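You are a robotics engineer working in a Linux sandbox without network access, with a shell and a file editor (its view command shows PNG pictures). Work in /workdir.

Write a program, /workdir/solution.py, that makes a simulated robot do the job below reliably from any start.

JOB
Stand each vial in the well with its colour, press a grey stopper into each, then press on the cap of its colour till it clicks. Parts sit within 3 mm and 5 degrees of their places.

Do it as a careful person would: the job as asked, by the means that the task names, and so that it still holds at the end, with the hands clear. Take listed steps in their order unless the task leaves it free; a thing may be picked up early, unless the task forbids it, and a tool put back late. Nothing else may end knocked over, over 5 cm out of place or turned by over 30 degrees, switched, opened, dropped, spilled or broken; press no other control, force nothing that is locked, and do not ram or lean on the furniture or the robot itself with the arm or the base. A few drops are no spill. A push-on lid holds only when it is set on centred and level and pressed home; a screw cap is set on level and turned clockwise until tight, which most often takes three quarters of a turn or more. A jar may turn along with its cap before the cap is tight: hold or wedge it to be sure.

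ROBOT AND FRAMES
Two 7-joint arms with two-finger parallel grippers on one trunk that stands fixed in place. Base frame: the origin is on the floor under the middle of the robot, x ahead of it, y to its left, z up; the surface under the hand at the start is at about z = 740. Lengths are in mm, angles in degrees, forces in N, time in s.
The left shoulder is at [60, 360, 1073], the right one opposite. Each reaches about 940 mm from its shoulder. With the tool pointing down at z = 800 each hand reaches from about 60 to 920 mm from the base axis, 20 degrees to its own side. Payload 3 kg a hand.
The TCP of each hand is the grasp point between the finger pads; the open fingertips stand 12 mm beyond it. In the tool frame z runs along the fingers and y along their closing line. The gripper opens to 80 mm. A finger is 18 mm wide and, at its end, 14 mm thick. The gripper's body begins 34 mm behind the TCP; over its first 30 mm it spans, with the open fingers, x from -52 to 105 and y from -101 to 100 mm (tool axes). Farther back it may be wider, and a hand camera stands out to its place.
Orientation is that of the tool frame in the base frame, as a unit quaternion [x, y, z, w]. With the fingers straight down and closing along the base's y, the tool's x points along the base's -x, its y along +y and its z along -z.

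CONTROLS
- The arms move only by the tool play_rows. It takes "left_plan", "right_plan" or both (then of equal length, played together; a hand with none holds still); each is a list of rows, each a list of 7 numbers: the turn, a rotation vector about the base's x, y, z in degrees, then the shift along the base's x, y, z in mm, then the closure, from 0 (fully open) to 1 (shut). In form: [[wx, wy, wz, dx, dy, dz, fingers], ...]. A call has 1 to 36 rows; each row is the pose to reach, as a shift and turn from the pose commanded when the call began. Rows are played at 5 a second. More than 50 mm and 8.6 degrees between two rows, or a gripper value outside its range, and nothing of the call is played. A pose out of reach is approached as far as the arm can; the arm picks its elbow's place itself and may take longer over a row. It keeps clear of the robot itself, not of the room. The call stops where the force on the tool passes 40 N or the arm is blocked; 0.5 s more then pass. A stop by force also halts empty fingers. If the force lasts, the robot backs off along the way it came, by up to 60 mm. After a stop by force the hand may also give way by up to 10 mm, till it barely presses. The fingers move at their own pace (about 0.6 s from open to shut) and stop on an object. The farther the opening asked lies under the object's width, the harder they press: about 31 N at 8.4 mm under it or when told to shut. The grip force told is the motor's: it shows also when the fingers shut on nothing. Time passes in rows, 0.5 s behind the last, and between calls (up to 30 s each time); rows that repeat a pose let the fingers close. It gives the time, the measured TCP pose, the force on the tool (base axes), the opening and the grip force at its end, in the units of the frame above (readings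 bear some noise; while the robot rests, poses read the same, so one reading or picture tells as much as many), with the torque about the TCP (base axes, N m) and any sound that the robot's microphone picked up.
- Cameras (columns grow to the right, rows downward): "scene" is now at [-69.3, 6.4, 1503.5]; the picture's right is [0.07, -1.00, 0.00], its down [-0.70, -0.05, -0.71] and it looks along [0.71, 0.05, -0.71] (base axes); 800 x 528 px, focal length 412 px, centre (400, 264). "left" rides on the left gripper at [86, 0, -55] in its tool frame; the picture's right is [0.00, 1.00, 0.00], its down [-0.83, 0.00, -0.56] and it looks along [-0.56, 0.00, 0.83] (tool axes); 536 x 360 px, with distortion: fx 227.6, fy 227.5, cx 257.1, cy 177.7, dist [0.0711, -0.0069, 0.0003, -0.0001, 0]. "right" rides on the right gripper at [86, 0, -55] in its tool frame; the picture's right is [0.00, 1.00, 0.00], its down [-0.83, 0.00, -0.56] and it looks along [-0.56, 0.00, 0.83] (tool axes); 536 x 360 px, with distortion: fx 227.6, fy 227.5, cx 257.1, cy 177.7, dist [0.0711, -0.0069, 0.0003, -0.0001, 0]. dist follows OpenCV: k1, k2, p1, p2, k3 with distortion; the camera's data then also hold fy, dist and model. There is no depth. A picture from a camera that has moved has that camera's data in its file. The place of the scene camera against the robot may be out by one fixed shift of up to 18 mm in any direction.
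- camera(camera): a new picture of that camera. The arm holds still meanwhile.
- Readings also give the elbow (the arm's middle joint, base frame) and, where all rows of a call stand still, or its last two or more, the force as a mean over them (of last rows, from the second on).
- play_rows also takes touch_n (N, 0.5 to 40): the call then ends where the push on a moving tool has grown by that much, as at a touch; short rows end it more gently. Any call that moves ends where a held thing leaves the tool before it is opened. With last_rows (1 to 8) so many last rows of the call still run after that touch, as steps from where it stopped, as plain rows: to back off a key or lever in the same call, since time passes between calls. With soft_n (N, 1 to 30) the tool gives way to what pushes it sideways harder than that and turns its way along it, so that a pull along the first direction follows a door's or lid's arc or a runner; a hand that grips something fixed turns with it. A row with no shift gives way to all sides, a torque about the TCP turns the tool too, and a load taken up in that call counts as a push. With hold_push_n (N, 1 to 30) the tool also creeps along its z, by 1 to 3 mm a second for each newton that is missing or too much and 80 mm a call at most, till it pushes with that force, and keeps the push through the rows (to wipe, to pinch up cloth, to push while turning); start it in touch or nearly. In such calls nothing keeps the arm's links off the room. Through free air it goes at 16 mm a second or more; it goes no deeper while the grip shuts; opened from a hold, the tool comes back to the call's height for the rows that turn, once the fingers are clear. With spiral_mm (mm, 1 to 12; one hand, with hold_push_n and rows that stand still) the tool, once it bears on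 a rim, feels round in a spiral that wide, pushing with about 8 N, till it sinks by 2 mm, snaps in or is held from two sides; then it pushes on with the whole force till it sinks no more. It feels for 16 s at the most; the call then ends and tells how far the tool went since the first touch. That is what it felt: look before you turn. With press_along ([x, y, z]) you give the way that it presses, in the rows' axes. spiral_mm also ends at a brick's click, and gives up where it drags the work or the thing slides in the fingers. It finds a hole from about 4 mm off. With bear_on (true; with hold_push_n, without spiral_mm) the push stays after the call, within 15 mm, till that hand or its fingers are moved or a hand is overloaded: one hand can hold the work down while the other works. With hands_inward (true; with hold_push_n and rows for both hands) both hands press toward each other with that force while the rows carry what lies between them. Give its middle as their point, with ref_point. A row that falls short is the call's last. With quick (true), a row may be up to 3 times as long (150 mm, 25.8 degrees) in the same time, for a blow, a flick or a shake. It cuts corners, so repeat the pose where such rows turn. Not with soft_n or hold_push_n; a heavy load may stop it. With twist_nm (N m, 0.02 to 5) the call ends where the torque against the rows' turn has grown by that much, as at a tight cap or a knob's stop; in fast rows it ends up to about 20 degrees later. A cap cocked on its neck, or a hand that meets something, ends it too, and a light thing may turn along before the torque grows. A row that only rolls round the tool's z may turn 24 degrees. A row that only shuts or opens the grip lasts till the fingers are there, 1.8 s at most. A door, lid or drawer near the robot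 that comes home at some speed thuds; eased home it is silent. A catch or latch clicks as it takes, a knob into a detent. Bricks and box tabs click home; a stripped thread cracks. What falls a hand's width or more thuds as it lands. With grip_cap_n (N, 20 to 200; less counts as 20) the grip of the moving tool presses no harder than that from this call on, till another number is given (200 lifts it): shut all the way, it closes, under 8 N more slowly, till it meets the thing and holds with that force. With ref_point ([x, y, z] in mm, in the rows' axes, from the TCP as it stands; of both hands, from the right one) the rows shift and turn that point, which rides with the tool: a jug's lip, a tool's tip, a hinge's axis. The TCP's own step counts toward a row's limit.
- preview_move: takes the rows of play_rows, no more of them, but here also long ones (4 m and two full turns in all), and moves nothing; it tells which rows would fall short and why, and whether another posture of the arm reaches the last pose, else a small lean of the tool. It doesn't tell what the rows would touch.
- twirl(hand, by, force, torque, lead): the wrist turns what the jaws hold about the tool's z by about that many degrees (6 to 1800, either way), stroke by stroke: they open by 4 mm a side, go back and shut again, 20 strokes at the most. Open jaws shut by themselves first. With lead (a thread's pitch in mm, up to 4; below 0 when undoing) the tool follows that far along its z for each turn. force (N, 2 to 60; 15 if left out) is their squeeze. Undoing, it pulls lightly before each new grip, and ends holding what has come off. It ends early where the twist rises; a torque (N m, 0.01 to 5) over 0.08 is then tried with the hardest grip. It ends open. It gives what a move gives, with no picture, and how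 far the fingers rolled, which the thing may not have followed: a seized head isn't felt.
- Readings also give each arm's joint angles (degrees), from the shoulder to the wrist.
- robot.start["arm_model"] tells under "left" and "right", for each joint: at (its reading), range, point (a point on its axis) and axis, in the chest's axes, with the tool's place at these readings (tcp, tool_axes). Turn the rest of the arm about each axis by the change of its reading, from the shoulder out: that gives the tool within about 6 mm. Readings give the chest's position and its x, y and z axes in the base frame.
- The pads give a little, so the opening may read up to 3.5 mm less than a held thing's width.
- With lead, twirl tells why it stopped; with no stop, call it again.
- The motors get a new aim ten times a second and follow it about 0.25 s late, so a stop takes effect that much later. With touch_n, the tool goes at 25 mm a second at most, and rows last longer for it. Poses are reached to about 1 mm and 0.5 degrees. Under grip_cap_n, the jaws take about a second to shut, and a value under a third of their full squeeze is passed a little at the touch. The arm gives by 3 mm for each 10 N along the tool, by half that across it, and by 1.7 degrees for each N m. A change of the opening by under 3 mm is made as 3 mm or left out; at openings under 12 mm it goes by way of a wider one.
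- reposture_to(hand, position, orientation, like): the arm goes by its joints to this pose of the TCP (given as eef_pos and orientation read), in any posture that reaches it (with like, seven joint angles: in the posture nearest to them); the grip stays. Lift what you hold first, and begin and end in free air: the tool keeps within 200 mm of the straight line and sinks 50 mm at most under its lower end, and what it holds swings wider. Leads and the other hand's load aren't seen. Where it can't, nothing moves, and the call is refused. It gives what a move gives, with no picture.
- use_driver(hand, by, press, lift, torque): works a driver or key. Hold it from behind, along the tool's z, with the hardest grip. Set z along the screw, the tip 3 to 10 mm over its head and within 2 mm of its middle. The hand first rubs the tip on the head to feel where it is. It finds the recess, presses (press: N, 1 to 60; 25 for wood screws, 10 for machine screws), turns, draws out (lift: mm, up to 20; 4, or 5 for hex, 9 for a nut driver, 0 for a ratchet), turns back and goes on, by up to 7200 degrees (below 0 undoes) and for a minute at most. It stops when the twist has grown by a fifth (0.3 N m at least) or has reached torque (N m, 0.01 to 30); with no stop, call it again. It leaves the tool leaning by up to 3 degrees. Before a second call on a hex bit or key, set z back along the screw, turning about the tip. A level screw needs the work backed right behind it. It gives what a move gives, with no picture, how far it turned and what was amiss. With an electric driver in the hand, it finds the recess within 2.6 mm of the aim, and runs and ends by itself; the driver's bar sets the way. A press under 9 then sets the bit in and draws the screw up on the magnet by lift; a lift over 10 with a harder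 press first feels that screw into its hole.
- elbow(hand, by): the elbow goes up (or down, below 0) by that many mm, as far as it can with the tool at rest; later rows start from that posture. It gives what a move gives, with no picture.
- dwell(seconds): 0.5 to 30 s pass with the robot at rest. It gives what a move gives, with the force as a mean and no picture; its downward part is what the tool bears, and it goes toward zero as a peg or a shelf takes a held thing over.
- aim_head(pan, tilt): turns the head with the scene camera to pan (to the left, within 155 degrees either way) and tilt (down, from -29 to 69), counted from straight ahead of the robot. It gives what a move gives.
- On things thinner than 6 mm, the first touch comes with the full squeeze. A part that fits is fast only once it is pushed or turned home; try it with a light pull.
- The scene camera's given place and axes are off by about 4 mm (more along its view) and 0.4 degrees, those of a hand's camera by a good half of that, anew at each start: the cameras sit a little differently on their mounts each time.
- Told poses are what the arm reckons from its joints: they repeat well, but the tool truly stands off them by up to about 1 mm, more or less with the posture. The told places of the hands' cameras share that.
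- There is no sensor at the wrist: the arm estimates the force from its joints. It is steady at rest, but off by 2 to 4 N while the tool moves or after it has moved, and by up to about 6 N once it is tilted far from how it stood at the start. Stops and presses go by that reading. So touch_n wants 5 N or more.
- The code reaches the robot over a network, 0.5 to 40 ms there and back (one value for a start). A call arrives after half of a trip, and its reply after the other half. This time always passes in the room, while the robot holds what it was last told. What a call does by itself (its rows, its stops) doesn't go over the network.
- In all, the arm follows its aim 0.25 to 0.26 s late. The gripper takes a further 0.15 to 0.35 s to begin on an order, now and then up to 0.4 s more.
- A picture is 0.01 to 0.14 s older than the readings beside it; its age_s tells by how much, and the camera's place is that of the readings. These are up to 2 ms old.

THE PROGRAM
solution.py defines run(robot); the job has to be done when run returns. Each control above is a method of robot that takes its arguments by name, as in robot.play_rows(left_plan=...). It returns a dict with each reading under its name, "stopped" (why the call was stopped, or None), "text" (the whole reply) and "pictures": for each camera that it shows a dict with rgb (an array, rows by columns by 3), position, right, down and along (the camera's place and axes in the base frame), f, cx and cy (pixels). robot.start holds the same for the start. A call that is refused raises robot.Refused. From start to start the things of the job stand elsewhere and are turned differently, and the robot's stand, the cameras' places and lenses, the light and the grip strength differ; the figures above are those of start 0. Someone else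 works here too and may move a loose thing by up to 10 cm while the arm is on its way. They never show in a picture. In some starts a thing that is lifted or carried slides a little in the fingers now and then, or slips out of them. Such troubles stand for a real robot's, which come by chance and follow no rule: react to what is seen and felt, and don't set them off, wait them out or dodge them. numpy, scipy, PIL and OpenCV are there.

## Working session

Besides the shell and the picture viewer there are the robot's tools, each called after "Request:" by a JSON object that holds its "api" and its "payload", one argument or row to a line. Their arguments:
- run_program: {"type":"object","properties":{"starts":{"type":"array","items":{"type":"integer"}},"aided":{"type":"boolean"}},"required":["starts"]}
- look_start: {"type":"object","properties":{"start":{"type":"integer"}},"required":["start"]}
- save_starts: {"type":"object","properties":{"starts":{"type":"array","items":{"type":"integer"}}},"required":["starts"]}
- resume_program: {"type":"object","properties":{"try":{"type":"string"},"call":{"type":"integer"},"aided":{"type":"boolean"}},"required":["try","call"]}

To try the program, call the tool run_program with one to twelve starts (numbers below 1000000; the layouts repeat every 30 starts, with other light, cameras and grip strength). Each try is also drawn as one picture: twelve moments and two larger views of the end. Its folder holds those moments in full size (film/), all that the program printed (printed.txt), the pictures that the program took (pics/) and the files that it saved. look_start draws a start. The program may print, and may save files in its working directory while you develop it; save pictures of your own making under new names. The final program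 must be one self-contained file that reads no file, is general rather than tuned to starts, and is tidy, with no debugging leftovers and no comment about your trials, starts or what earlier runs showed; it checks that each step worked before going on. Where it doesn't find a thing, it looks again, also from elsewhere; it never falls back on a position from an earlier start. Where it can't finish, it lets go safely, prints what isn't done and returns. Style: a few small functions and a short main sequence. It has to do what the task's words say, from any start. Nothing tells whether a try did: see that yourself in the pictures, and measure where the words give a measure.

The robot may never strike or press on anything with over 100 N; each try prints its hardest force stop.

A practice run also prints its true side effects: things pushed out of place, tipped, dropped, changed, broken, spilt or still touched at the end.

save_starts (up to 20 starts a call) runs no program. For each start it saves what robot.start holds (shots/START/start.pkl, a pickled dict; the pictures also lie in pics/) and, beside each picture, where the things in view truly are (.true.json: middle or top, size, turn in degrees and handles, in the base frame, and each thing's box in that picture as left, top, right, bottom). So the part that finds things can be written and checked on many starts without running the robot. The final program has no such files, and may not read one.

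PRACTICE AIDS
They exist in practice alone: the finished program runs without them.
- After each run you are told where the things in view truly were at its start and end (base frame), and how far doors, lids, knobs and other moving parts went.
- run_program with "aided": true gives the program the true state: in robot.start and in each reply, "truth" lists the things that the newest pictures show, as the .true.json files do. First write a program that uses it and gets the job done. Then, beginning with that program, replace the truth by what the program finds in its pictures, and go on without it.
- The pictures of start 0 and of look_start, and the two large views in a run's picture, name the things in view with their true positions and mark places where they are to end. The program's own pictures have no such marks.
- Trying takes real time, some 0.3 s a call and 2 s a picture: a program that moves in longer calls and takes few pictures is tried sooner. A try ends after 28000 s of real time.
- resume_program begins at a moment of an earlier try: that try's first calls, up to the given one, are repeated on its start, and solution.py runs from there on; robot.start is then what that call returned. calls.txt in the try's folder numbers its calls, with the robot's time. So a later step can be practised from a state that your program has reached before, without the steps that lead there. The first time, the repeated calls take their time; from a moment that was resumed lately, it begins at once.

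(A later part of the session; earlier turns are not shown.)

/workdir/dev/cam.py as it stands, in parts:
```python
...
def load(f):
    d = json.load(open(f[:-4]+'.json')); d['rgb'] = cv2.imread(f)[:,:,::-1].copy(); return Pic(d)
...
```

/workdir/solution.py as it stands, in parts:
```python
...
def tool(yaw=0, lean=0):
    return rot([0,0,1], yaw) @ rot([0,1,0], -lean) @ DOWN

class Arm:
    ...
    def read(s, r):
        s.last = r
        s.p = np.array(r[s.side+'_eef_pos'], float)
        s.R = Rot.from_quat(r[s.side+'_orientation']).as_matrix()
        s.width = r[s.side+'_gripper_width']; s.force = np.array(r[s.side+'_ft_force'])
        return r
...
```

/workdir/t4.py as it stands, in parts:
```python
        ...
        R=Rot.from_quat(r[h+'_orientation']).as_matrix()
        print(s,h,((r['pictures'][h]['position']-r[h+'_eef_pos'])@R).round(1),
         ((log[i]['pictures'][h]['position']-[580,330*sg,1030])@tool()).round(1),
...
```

```bash
cd /workdir
mkdir -p src; cat > src/a_head.py <<'E'
"""Stands three vials in their wells, stoppers them and caps them.

The hand cameras find the things by fitting their known outlines. A planner
picks hand and grasp by reach and clearance. Parts that lie, lean, are out of
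reach or would get shut in are first set upright on a free spot of the board.
Lengths are in mm, angles in degrees, places in the base frame.
"""
from collections import namedtuple
from dataclasses import dataclass

import cv2
import numpy as np
from scipy import ndimage
from scipy.optimize import least_squares
from scipy.spatial.transform import Rotation

X, Y, Z = np.eye(3)
COLOURS = ("red", "green", "blue")
HUE = dict(zip(COLOURS, 1.5 * np.eye(3) - 0.5), dark=-np.ones(3) / 3, any=np.zeros(3))

TABLE, BOARD_TOP, WELL_FLOOR, BLOCK_TOP = 740.0, 749.0, 755.0, 777.0
BOARD_HALF, BLOCK_HALF = np.array([140.0, 380.0]), np.array([120.0, 40.0])
WELL_PITCH, RING_RADII = 77.0, (28.5, 33.5)
HEIGHT = {"vial": 94.0, "stopper": 13.0, "cap": 15.0}
RADIUS = {"vial": 26.0, "stopper": 15.5, "cap": 20.0}
FLANGE, PLUG_RADIUS, LIP_RADIUS = 4.7, 11.0, 16.5
BANDS = ((27.0, 29.0), (49.0, 58.0))

Pose = namedtuple("Pose", "p R")


# ---------------------------------------------------------------- geometry

def unit(v):
    return v / (np.linalg.norm(v, axis=-1, keepdims=True) + 1e-12)


def turn(axis, degrees):
    return Rotation.from_rotvec(np.asarray(axis) * degrees, degrees=True).as_matrix()


def angle(a, b):
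    return float(np.degrees(np.arccos(np.clip(unit(a) @ unit(b), -1, 1))))


def heading(v):
    return float(np.degrees(np.arctan2(v[1], v[0])))


def placed(pose, points):
    """Points of the pose's own frame, in the base frame."""
    return pose.p + np.asarray(points) @ pose.R.T


def local(pose, points):
    """Points of the base frame, in the pose's own frame."""
    return (np.asarray(points) - pose.p) @ pose.R


def flat_pose(x, y, z, yaw=0.0):
    return Pose(np.array([x, y, z], float), turn(Z, yaw))


def grid(*axes):
    return np.stack(np.meshgrid(*axes, indexing="ij"), -1).astype(float)


def spokes(count):
    a = (np.arange(count) + 0.5) * 2 * np.pi / count
    return np.c_[np.cos(a), np.sin(a), 0 * a]


E
cat > src/b_view.py <<'E'
# ---------------------------------------------------------------- pictures

def told_camera(picture):
    u, _, vt = np.linalg.svd(np.array([picture[k] for k in ("right", "down", "along")], float).T)
    return Pose(np.array(picture["position"], float), u @ vt)


class View:
    """A picture, evened out in brightness, with its camera's pose."""

    def __init__(self, picture, camera):
        self.camera = camera
        self.focal = np.array([picture["f"], picture.get("fy", picture["f"])])
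        self.centre = np.array([picture["cx"], picture["cy"]]) - 0.5
        self.dist = picture.get("dist", np.zeros(5))
        rgb = picture["rgb"].astype(np.float32)
        self.rgb = rgb / np.float32(np.percentile(rgb.mean(2), 96))
        self.clear = np.ones(rgb.shape[:2], np.float32)
        self._slopes = {}

    def project(self, points):
        q = local(self.camera, points)
        xy = np.clip(q[..., :2] / np.maximum(q[..., 2:], 1e-3), -1.6, 1.6)
        x, y = xy[..., 0], xy[..., 1]
        r2 = x * x + y * y
        k1, k2, p1, p2, k3 = self.dist
        gain = 1 + r2 * (k1 + r2 * (k2 + r2 * k3))
        bent = np.stack([x * gain + 2 * p1 * x * y + p2 * (r2 + 2 * x * x),
                         y * gain + 2 * p2 * x * y + p1 * (r2 + 2 * y * y)], -1)
        return bent * self.focal + self.centre

    @staticmethod
    def sample(image, pixels):
        return cv2.remap(image, pixels.astype(np.float32), None, cv2.INTER_LINEAR)

    def hide(self, points):
        """Leaves out what lies behind the convex hull of these points."""
        hull = cv2.convexHull(np.round(self.project(points)).astype(np.int32))
        cv2.fillConvexPoly(self.clear, hull, 0.0)

    def scale(self, point):
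        """Pixels per mm at a point."""
        return self.focal[0] / max(local(self.camera, point)[2], 30.0)

    def slopes(self, blur):
        """The colours' steps along columns and rows, at this blur in pixels."""
        blur = float(min((0.7, 1.0, 1.5, 2.2, 3.2), key=lambda b: abs(np.log(b / blur))))
        if blur not in self._slopes:
            smooth = cv2.GaussianBlur(self.rgb, (0, 0), blur) * np.float32(2.5 * np.hypot(blur, 0.9))
            self._slopes[blur] = np.gradient(smooth, axis=1), np.gradient(smooth, axis=0)
        return self._slopes[blur]


# ---------------------------------------------------------------- outlines
# An outline is a table of edge points in a thing's own frame, as seen from the
# eye: point, tangent, the side that has the hue, and that hue ("any": unknown).

def edge(points, along, inward, hue):
    return np.stack(np.broadcast_arrays(points, along, inward, HUE[hue]), 1).astype(float)


def line(a, b, inward, hue, count):
    return edge(np.linspace(a, b, count), np.subtract(b, a), inward, hue)


def circle(radius, height, out, inward, hue):
    return edge(out * radius + Z * height, np.cross(Z, out), inward, hue)


def flanks(radius, low, high, eye, hue, count):
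    """The two straight sides of a cylinder's silhouette."""
    spread = np.degrees(np.arccos(min(radius / max(np.hypot(*eye[:2]), 1e-6), 1.0)))
    outs = [turn(Z, heading(eye) + sign * spread)[:, 0] for sign in (1, -1)]
    sides = np.vstack([line(o * radius + Z * low, o * radius + Z * high, -o, hue, count) for o in outs])
    return sides if spread > 60 else sides[:0]


def disc(radius, low, high, eye, hue, count, crease=True):
    """A short cylinder's silhouette, with the crease of the face that is in view."""
    out = spokes(count)
    side = out @ eye > radius
    rims = [flanks(radius, 0.7 * low + 0.3 * high, 0.3 * low + 0.7 * high, eye, hue, 2)]
    for height, up in ((high, 1), (low, -1)):
        if (eye[2] - height) * up > 0:
            rims.append(circle(radius, height, out[~side], -out[~side], hue))
            if crease:
                rims.append(circle(radius, height, out[side], -out[side], "any"))
        else:
            rims.append(circle(radius, height, out[side], -up * Z, hue))
    return np.vstack(rims)


def cap_outline(colour, eye):
    half = HEIGHT["cap"] / 2
    return disc(RADIUS["cap"], -half, half, eye, colour, 36, crease=False)


def stopper_outline(_, eye):
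    half = HEIGHT["stopper"] / 2
    under = half - FLANGE
    plug = disc(PLUG_RADIUS, -half, under, eye, "any", 16)
    plug = plug[plug[:, 0, 2] < under - 0.1]
    if eye[2] > under:
        point = plug[:, 0]
        through = point + (eye - point) * ((under - point[:, 2]) / (eye[2] - point[:, 2]))[:, None]
        plug = plug[np.hypot(*through.T[:2]) > RADIUS["stopper"] + 1]
    return np.vstack([disc(RADIUS["stopper"], under, half, eye, "any", 32), plug])


def vial_outline(colour, eye):
    radius, foot = RADIUS["vial"], -HEIGHT["vial"] / 2
    out = spokes(36)
    out = out[(unit(eye - out * radius) * out).sum(1) > 0.15]
    rims = [circle(radius, foot + height, out, side * Z, colour)
            for band in BANDS for height, side in zip(band, (1, -1))]
    return np.vstack(rims + [flanks(radius, foot + 8, foot + BANDS[1][1], eye, "any", 10)])


def block_outline(_, eye):
    out = spokes(28)
    rings = [circle(radius, 0, out, side * out, colour) + [X * WELL_PITCH * (k - 1), 0 * X, 0 * X, 0 * X]
             for k, colour in enumerate(COLOURS) for radius, side in zip(RING_RADII, (1, -1))]
    return np.vstack(rings)


def board_outline(_, eye):
    corners = np.array([[1, 1, 0], [-1, 1, 0], [-1, -1, 0], [1, -1, 0]]) * [*BOARD_HALF, 0]
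    return np.vstack([line(a, b, -unit(a + b), "dark", 30) for a, b in zip(corners, np.roll(corners, 1, 0))])


def pads_outline(opening, eye):
    """The black pads against the fingers and the background, in the tool's frame."""
    edges = []
    for side in (1, -1):
        def at(x, y, z):
            return np.array([x, side * (opening / 2 + y), z])
        edges += [line(at(9, 9.5, 9), at(9, 9.65, -3), -side * Y, "dark", 10),
                  line(at(7, 8.07, -5), at(-7, 8.07, -5), -side * Y, "dark", 10),
                  line(at(9, 2.5, 10.57), at(9, 7, 10.57), -Z, "dark", 5),
                  line(at(-9, 2, -4.27), at(-9, 6, -4.27), X, "dark", 5)]
    return np.vstack(edges)


# ---------------------------------------------------------------- fitting

def trace(outline, pose, view):
    """An outline's points, their pixels, their normals there and their hues."""
    edges = outline(local(pose, view.camera.p))
    points = edges[:, 0]
    pixels, ahead, inside = (view.project(placed(pose, points + 0.2 * unit(step)))
                             for step in (0 * points, edges[:, 1], edges[:, 2]))
    normals = unit(ahead - pixels)[:, ::-1] * [1, -1]
    normals *= np.where(((inside - pixels) * normals).sum(1) < 0, -1, 1)[:, None]
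    return points, pixels, normals.astype(np.float32), edges[:, 3].astype(np.float32)


def contrast(view, pixels, normals, hues, blur):
    """How strong an edge of the right kind lies at these pixels (tries x points)."""
    du, dv = (view.sample(slope, pixels) for slope in view.slopes(blur))
    across = du * normals[:, :1] + dv * normals[:, 1:]
    strength = np.einsum("tpc,pc->tp", across, hues)
    plain = ~hues.any(1)
    if plain.any():
        along = du[:, plain] * normals[plain, 1:] - dv[:, plain] * normals[plain, :1]
        strength[:, plain] = salience(across[:, plain]) - salience(along)
    return strength


def salience(steps):
    light = steps.mean(-1)
    return np.sqrt(light ** 2 + 3 * (steps[..., 0] - steps[..., 2]) ** 2)


def match(outline, pose, views, blur, shifts=np.zeros((1, 3))):
    """How well the outline fits the views, from 0 to 1, for each shift of the pose."""
    total, count = 0.0, 10.0
    for view in views:
        _, pixels, normals, hues = trace(outline, pose, view)
        if len(pixels):
            pixels = pixels + (view.project(pose.p + shifts) - view.project(pose.p))[:, None]
            clear = view.sample(view.clear, pixels)
            strength = contrast(view, pixels, normals, hues, blur * view.scale(pose.p))
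            total, count = total + (np.tanh(strength / 0.12) * clear).sum(1), count + clear.sum(1)
    return total / count + np.zeros(len(shifts))


def nudged(pose, change):
    return Pose(pose.p + change[:3], turn(change[3:], 1) @ pose.R)


def nearest_edges(outline, pose, view, reach):
    """For each of the outline's points, the best edge within reach (mm) of it."""
    points, pixels, normals, hues = trace(outline, pose, view)
    if not len(points):
        return points, pixels, normals, np.zeros(0)
    span = max(reach * view.scale(pose.p), 1.5)
    steps = np.linspace(-span, span, 21)[:, None]
    strength = contrast(view, pixels + steps[..., None] * normals, normals, hues, span / 5)
    best = (strength * (1 - 0.4 * (steps / span) ** 2))[1:-1].argmax(0) + 1
    before, peak, after = (strength[best + k, np.arange(len(best))] for k in (-1, 0, 1))
    between = np.clip(0.5 * (after - before) / np.maximum(2 * peak - before - after, 1e-6), -1, 1)
    found = pixels + (steps[best, 0] + between * span / 10)[:, None] * normals
    weight = np.tanh(np.maximum(peak - 0.02, 0) / 0.12) * view.sample(view.clear, found[None])[0]
    return points, found, normals, weight


def fit(outline, pose, views, freedom, reaches=(4, 3, 2, 1.2)):
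    """Moves the pose, by the rows of freedom (shift and turn), onto the edges seen."""
    for reach in reaches:
        rows, misses, weights = [], [], []
        for view in views:
            points, found, normals, weight = nearest_edges(outline, pose, view, reach)

            def miss(change):
                return ((view.project(placed(nudged(pose, change), points)) - found) * normals).sum(1)
            misses.append(miss(np.zeros(6)))
            rows.append(np.array([miss(0.1 * way) - misses[-1] for way in freedom]).T / 0.1)
            weights.append(weight)
        rows, misses, weights = np.vstack(rows), np.concatenate(misses), np.concatenate(weights)
        step = np.zeros(len(freedom))
        for tolerance in (3.0, 1.5, 1.0, 0.7, 0.5):
            trust = rows.T * weights / (1 + ((misses + rows @ step) / tolerance) ** 2)
            step = np.linalg.solve(trust @ rows + 0.02 * np.eye(len(step)), -trust @ misses)
        pose = nudged(pose, step @ freedom)
    return pose


SLIDE, SHIFT, SLIDE_TURN, FREE = (np.eye(6)[k] for k in ([0, 1], [0, 1, 2], [0, 1, 5], range(6)))


def find_mount(picture, tool, opening):
    """The camera's true pose on the gripper, from where it sees the finger pads."""
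    told = told_camera(picture)
    view = View(picture, Pose(local(tool, told.p), tool.R.T @ told.R))

    def outline(eye):
        return pads_outline(opening, eye)
    tries = [flat_pose(*(view.camera.R[:, 2] * depth)) for depth in range(-12, 13, 2)]
    across = grid(np.arange(-7, 7.1, 0.7), np.arange(-7, 7.1, 0.7), [0]).reshape(-1, 3) @ view.camera.R.T
    scores = np.array([match(outline, pose, [view], 0.6, across) for pose in tries])
    depth, shift = np.unravel_index(scores.argmax(), scores.shape)
    pads = Pose(tries[depth].p + across[shift], np.eye(3))
    pads = fit(outline, pads, [view], np.vstack([SHIFT, np.r_[0, 0, 0, view.camera.R[:, 2]]]), (1.5, 1, 0.8))
    return Pose(local(pads, view.camera.p), pads.R.T @ view.camera.R), match(outline, pads, [view], 0.3)[0]


E
cat > dev/h.py <<'E'
import pickle,glob,json,time,sys,os
from functools import partial
for f in sorted(glob.glob('/workdir/src/[a-y]_*.py')): exec(compile(open(f).read(),f,'exec'))
np.set_printoptions(suppress=True,precision=2,linewidth=160)
def tool_of(r,h): return Pose(np.array(r[h+'_eef_pos'],float),Rotation.from_quat(r[h+'_orientation']).as_matrix())
def compose(a,b): return Pose(placed(a,b.p),a.R@b.R)
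def inverse(a): return Pose(-a.p@a.R,a.R.T)
def fixes(start):
    out={}
    for h in ('left','right'):
        pic=start['pictures'][h]; t=tool_of(start,h)
        m,s=find_mount(pic,t,start[h+'_gripper_width'])
        out[h]=(compose(inverse(told_camera(pic)),compose(t,m)),m,s)
    return out
def mkview(pic,fx,opening=80):
    v=View(pic,compose(told_camera(pic),fx[0])); tool=compose(v.camera,inverse(fx[1]))
    for sd in (1,-1):
        v.hide(placed(tool,[[x,sd*(opening/2+y),z] for x in (-11,11) for y,z in ((-1.5,13),(16,13),(-1.5,-6),(16,-6))]))
        v.hide(placed(tool,[[x,sd*(opening/2+y),z] for x in (-11,12) for y,z in ((6,-5),(16,-5),(10,-34),(30,-34),(30,-20))]))
    return v
def loadlog(s):
    log=pickle.load(open(f'/workdir/runs/008_start{s}/log.pkl','rb')); fx=fixes(log[0]); V=[]
    for r in log:
        for h,p in r['pictures'].items():
            if h!='scene':
                v=mkview(p,fx[h]); v.tag=r['tag']; v.h=h; v.truth=r['truth']; V.append(v)
    return V
def draw(view,items,k=3,half=45,centre=None,half_mm=None):
    c=view.project(items[0][1].p if centre is None else centre)
    if half_mm: hp=half_mm*view.scale(items[0][1].p); k=half*k/hp; half=hp
    n=int(round(2*half*k))
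    M=np.array([[k,0,-(c[0]-half)*k],[0,k,-(c[1]-half)*k]])
    im=cv2.warpAffine(np.clip(view.rgb*view.clear[...,None].clip(.6,1)*215,0,255).astype(np.uint8)[:,:,::-1].copy(),M,(n,n),flags=cv2.INTER_CUBIC)
    for o,pose in items:
        for u in trace(o,pose,view)[1]:
            q=M@[*u,1]; cv2.circle(im,(int(q[0]*16),int(q[1]*16)),20,(0,255,255),-1,cv2.LINE_AA,4)
    return im
def tile(ims,nc,out='/workdir/v/a.png'):
    H=max(i.shape[0] for i in ims);W=max(i.shape[1] for i in ims)
    ims=[cv2.copyMakeBorder(i,0,H-i.shape[0],0,W-i.shape[1],0) for i in ims]
    while len(ims)%nc: ims.append(np.zeros_like(ims[0]))
    cv2.imwrite(out,np.vstack([np.hstack(ims[i:i+nc]) for i in range(0,len(ims),nc)]))
STARTS=[31,33,42,44,49,51,55,57]
E
cat > t7.py <<'E'
exec(open('dev/h.py').read())
M=[];t0=time.time()
for s in range(30):
    fx=fixes(pickle.load(open(f'shots/{s}/start.pkl','rb')))
    M+=[[*fx[h][1].p,fx[h][2]] for h in fx]
M=np.array(M); print(M.mean(0),M.std(0),M[:,3].min(),(time.time()-t0)/60)
E=[]
for s in STARTS:
    V=loadlog(s); t=[t for t in V[2].truth if 'block' in t['name']][0]
    p0=flat_pose(*t['centre'][:2],BLOCK_TOP,t['yaw']); o=partial(block_outline,None)
    for v in V[2:6]:
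        if v.sample(v.clear,trace(o,p0,v)[1][None]).mean()>.6:
            p=fit(o,p0,[v],SLIDE_TURN); q=fit(o,p,[v],np.eye(6)[[0,1,2,5]]); E.append([*(p.p-p0.p)[:2],*(q.p-p0.p),match(o,p,[v],.7)[0]])
            # ring geometry
            pts,found,n,w=nearest_edges(o,p,v,2.5)
            px=v.project(placed(p,pts)); out=np.tile(spokes(28),(6,1))
            J=((v.project(placed(p,pts+out))-px)*n).sum(1); d=((found-px)*n).sum(1)/J
            d=d.reshape(3,2,28); E[-1]+=[*np.median(d,(0,2)),(np.median(d[2]*spokes(28)[:,0])-np.median(d[0]*spokes(28)[:,0]))]
E=np.array(E); print(len(E),E.mean(0),E.std(0),sep='\n')
E
python t7.py
```

```text
[ 85.9    0.18 -54.02   0.77] [1.95 1.2  2.39 0.05] 0.6760722398757935 0.048602521419525146
28
[-1.15  0.07 -2.25  0.09  3.15  0.88 -0.21  0.58  0.48]
[0.98 1.15 1.25 3.25 0.59 0.04 0.37 0.2  0.21]
```

```bash
cd /workdir; sed -i 's/WELL_PITCH, RING_RADII = 77.0, (28.5, 33.5)/WELL_PITCH, RING_RADII = 78.0, (28.5, 34.0)/' src/a_head.py; cat > t7.py <<'E'
exec(open('dev/h.py').read())
E=[];F=[];G=[]
for s in STARTS:
    V=loadlog(s); t=[t for t in V[2].truth if 'block' in t['name']][0]
    p0=flat_pose(*t['centre'][:2],BLOCK_TOP,t['yaw']); o=partial(block_outline,None)
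    p=fit(o,p0,V[2:6],np.eye(6)[[0,1,2,5]]); F.append([*(p.p-p0.p),match(o,p,V[2:6],.7)[0]])
    for v in V[:]:
        if v.sample(v.clear,trace(o,p0,v)[1][None]).mean()>.6:
            p=fit(o,p0,[v],SLIDE_TURN); q=fit(o,p,[v],np.eye(6)[[0,1,2,5]]); E.append([*(p.p-p0.p)[:2],*(q.p-p0.p),match(o,p,[v],.7)[0]])
for s in range(30):
    d=pickle.load(open(f'shots/{s}/start.pkl','rb')); fx=fixes(d)
    t=[t for t in json.load(open(f'shots/{s}/pics/000_scene.true.json'))['things'] if 'block' in t['name']][0]
    p0=flat_pose(*t['centre'][:2],BLOCK_TOP,t['yaw'])
    for h in fx:
        v=mkview(d['pictures'][h],fx[h])
        if v.sample(v.clear,trace(o,p0,v)[1][None]).mean()>.6:
            p=fit(o,p0,[v],SLIDE_TURN,(6,4,3,2)); q=fit(o,p,[v],np.eye(6)[[0,1,2,5]]); G.append([*(p.p-p0.p)[:2],*(q.p-p0.p),match(o,p,[v],.7)[0]])
for E in (F,E,G):
    E=np.array(E); print(len(E),np.median(E,0),E.std(0))
E
python t7.py
```

```text
8 [-0.74  0.06 -0.98  0.93] [0.71 0.56 0.74 0.02]
56 [-0.69  0.08 -0.58  0.15 -0.48  0.89] [1.11 1.31 0.96 0.88 0.72 0.04]
58 [-0.61  0.12 -0.45  0.24 -0.12  0.86] [1.09 1.29 0.97 0.92 0.96 0.05]
```

```bash
cd /workdir; cat > t8.py <<'E'
exec(open('dev/h.py').read())
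d=pickle.load(open('shots/0/start.pkl','rb')); fx=fixes(d)
def ld(f):
    p=json.load(open(f+'.json')); p['rgb']=cv2.imread(f+'.png')[:,:,::-1]; return mkview(p,fx['left' if 'left' in f else 'right'])
def side(v,c,r=(-32,32),h=(-3,100),k=7,front=0):
    d=unit((v.camera.p-c)*[1,1,0]); t=np.cross(Z,d)
    U,H=np.meshgrid(np.arange(*r,1/k),np.arange(h[1],h[0],-1/k))
    P=c+U[...,None]*t+H[...,None]*Z+d*np.sqrt(np.maximum(front**2-U**2,0))[...,None]
    im=np.clip(v.sample(v.rgb,v.project(P))*230,0,255).astype(np.uint8)[:,:,::-1].copy()
    for z in range(0,h[1],5): cv2.line(im,(0,(h[1]-z)*k),(25,(h[1]-z)*k),(0,255,255)); cv2.putText(im,str(z),(28,(h[1]-z)*k+4),0,.4,(0,255,255))
    for u in range(-30,31,5): cv2.line(im,((u-r[0])*k,0),((u-r[0])*k,12),(0,255,255))
    return im
v=ld('runs/004_start0/pics/006_left'); v2=ld('runs/004_start0/pics/004_left')
ims=[side(v,np.array([602,261,749.]),front=26),side(v2,np.array([602,261,749.]),front=26),side(v,np.array([744,453,749.]))]
v=ld('runs/006_start0/pics/096_right'); ims.append(side(v,np.array([645,-91,755.]),h=(-3,105)))
v=ld('runs/005_start0/pics/025_right'); a=side(v,np.array([599,-235,749.]),h=(-15,30),k=7)
v=ld('runs/004_start0/pics/020_right'); b=side(v,np.array([737,-255,749.]),h=(-10,25),k=7); c=side(v,np.array([681,-183,749.]),h=(-10,25),k=7)
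tile(ims[:1]+ims[2:]+[np.vstack([a,b,c])],4)
E
python t8.py
```

```text
(no output)
```

View /workdir/v/a.png

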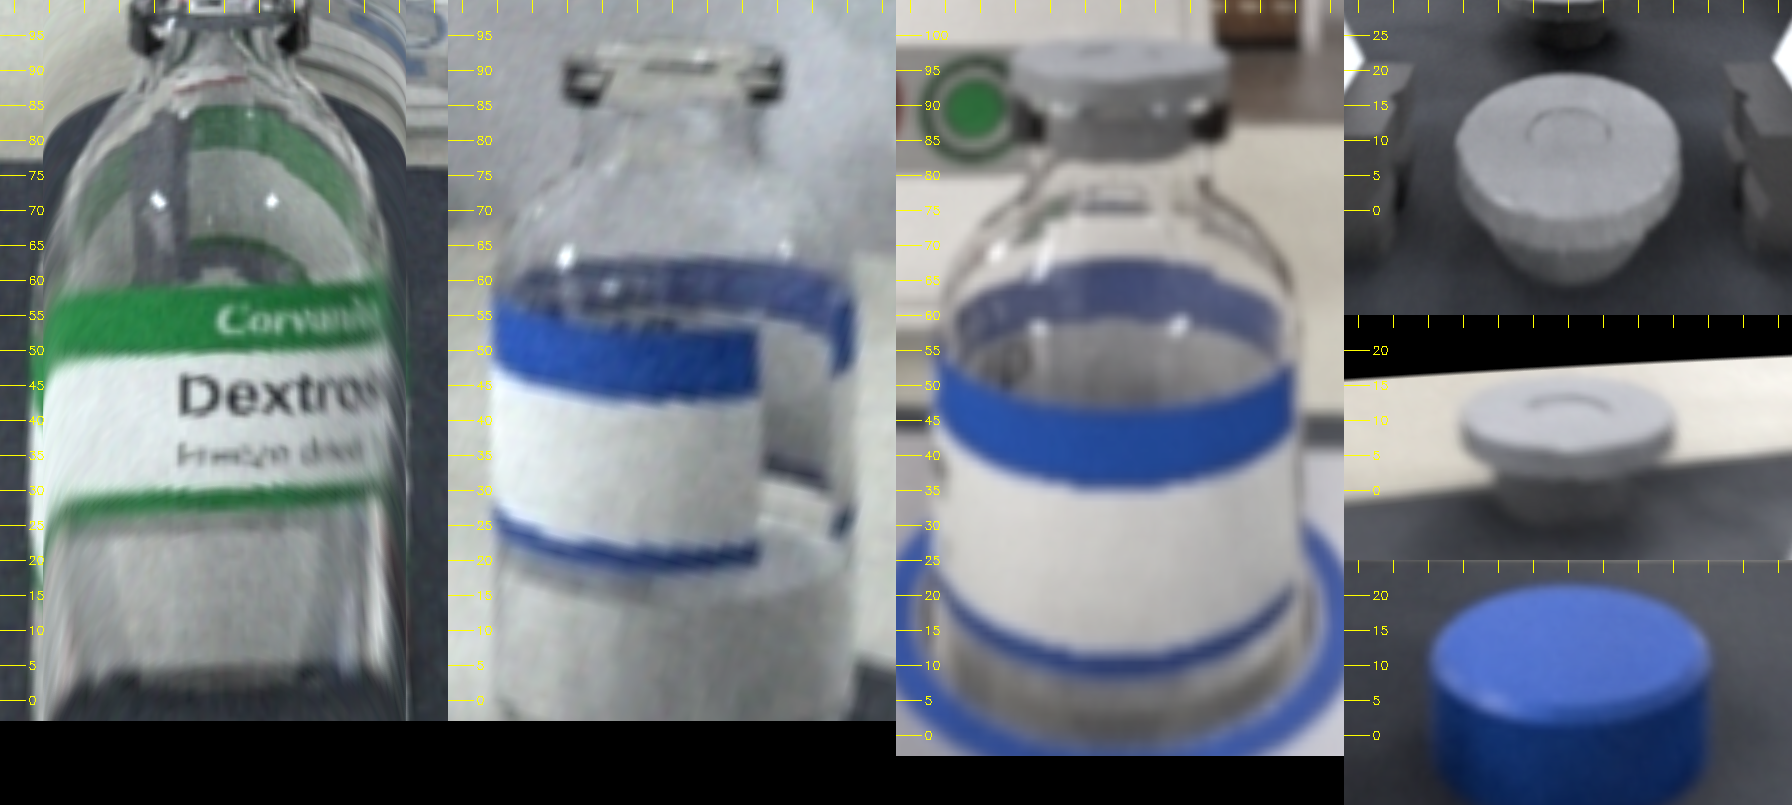

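```bash
cd /workdir; cat > t9.py <<'E'
exec(open('dev/h.py').read())
ims=[]
for s,idx in ((42,(4,5)),(55,(2,3))):
    V=loadlog(s); t=[t for v in V for t in v.truth if 'leaflet' in t['name']][0]
    L=flat_pose(*t['centre'][:2],TABLE,t['yaw']+90); k=1.8
    U,H=np.meshgrid(np.arange(220,-220,-1/k),np.arange(200,-10,-1/k))
    P=placed(L,np.stack([-96.5+H*96.5/265,U,H],-1))
    for i in idx:
        v=V[i]; im=np.clip(v.sample(v.rgb,v.project(P))*230,0,255).astype(np.uint8)[:,:,::-1].copy()
        for z in range(0,200,20): cv2.line(im,(0,int((200-z)*k)),(15,int((200-z)*k)),(0,0,255)); cv2.putText(im,str(z),(18,int((200-z)*k)+4),0,.4,(0,0,255))
        for u in range(-200,201,40): cv2.line(im,(int((220-u)*k),0),(int((220-u)*k),10),(0,0,255)); cv2.putText(im,str(u),(int((220-u)*k)-12,22),0,.4,(0,0,255))
        ims.append(im)
        for c in COLOURS:
            f=v.sample(v.rgb,v.project(P)); m=(f@HUE[c]/(f.mean(2)+.1)>.55)
            lab,n=ndimage.label(m)
            if i==idx[0]: print(s,c,[(round(U[lab==j].mean()),round(H[lab==j].mean()),round((lab==j).sum()/k/k)) for j in range(1,n+1) if (lab==j).sum()>100*k*k])
tile(ims,2)
E
python t9.py
```

```text
42 red [(41, 98, 152), (170, 94, 168), (-88, 67, 232)]
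42 green []
42 blue []
55 red [(52, 99, 135), (-81, 66, 210)]
55 green []
55 blue []
```

View /workdir/v/a.png

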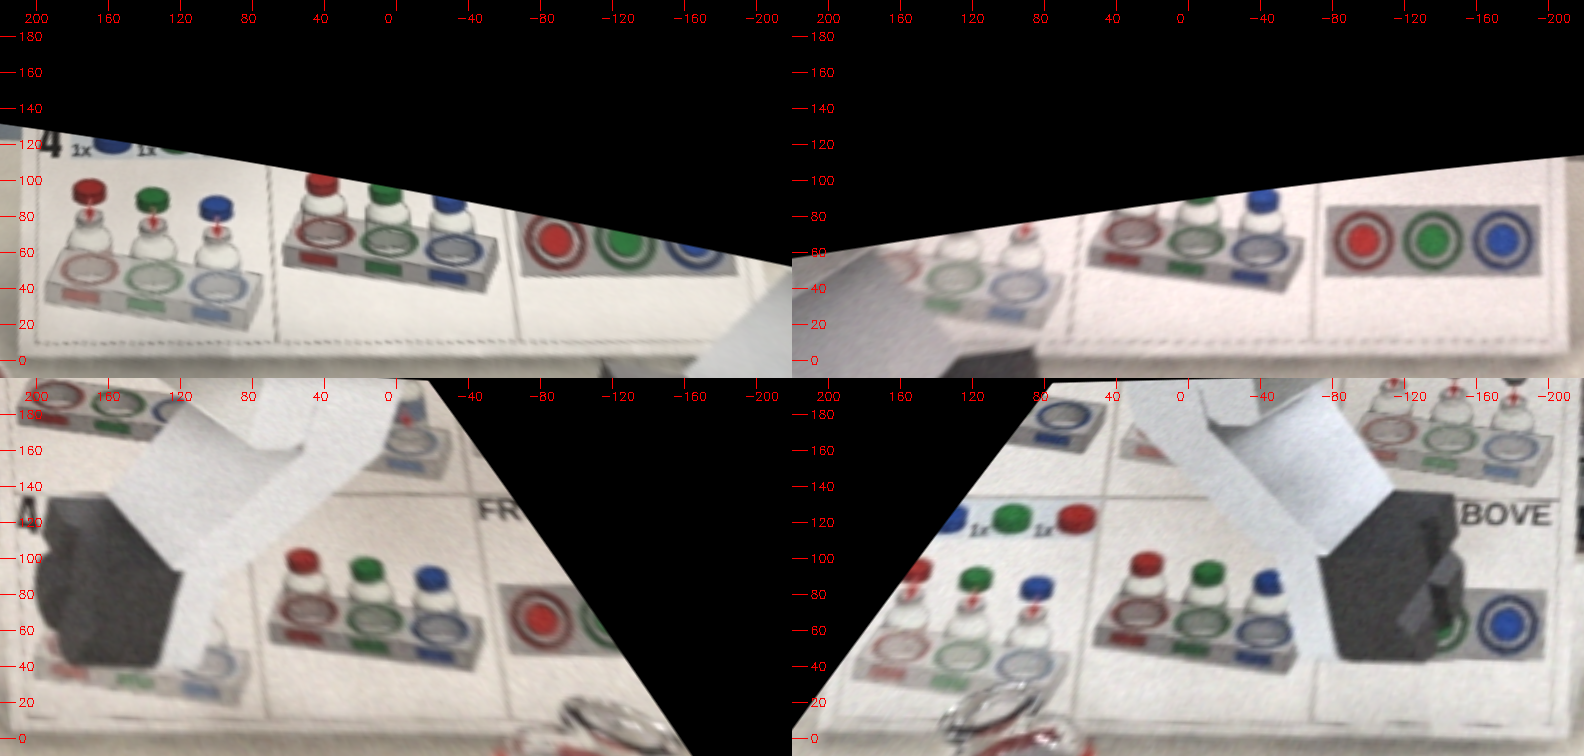

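```bash
cd /workdir; ls; ls src dev runs; cat src/a_head.py
```

```text
dev
fing.pkl
grid.py
mont.py
pics
runs
shots
solution.py
src
start0
t1.py
t2.py
t3.py
t4.py
t5.py
t6.py
t7.py
t8.py
t9.py
tab.py
v
dev:
base.py
cam.py
e1.py
e2.py
e3.py
e4.py
e5.py
h.py

runs:
002_start1
004_start0
005_start0
006_start0
007_start0
008_start31
008_start33
008_start42
008_start44
008_start49
008_start51
008_start55
008_start57

src:
a_head.py
b_view.py
"""Stands three vials in their wells, stoppers them and caps them.

The hand cameras find the things by fitting their known outlines. A planner
picks hand and grasp by reach and clearance. Parts that lie, lean, are out of
reach or would get shut in are first set upright on a free spot of the board.
Lengths are in mm, angles in degrees, places in the base frame.
"""
from collections import namedtuple
from dataclasses import dataclass

import cv2
import numpy as np
from scipy import ndimage
from scipy.optimize import least_squares
from scipy.spatial.transform import Rotation

X, Y, Z = np.eye(3)
COLOURS = ("red", "green", "blue")
HUE = dict(zip(COLOURS, 1.5 * np.eye(3) - 0.5), dark=-np.ones(3) / 3, any=np.zeros(3))

TABLE, BOARD_TOP, WELL_FLOOR, BLOCK_TOP = 740.0, 749.0, 755.0, 777.0
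BOARD_HALF, BLOCK_HALF = np.array([140.0, 380.0]), np.array([120.0, 40.0])
WELL_PITCH, RING_RADII = 78.0, (28.5, 34.0)
HEIGHT = {"vial": 94.0, "stopper": 13.0, "cap": 15.0}
RADIUS = {"vial": 26.0, "stopper": 15.5, "cap": 20.0}
FLANGE, PLUG_RADIUS, LIP_RADIUS = 4.7, 11.0, 16.5
BANDS = ((27.0, 29.0), (49.0, 58.0))

Pose = namedtuple("Pose", "p R")


# ---------------------------------------------------------------- geometry

def unit(v):
    return v / (np.linalg.norm(v, axis=-1, keepdims=True) + 1e-12)


def turn(axis, degrees):
    return Rotation.from_rotvec(np.asarray(axis) * degrees, degrees=True).as_matrix()


def angle(a, b):
    return float(np.degrees(np.arccos(np.clip(unit(a) @ unit(b), -1, 1))))


def heading(v):
    return float(np.degrees(np.arctan2(v[1], v[0])))


def placed(pose, points):
    """Points of the pose's own frame, in the base frame."""
    return pose.p + np.asarray(points) @ pose.R.T


def local(pose, points):
    """Points of the base frame, in the pose's own frame."""
    return (np.asarray(points) - pose.p) @ pose.R


def flat_pose(x, y, z, yaw=0.0):
    return Pose(np.array([x, y, z], float), turn(Z, yaw))


def grid(*axes):
    return np.stack(np.meshgrid(*axes, indexing="ij"), -1).astype(float)


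def spokes(count):
    a = (np.arange(count) + 0.5) * 2 * np.pi / count
    return np.c_[np.cos(a), np.sin(a), 0 * a]
```

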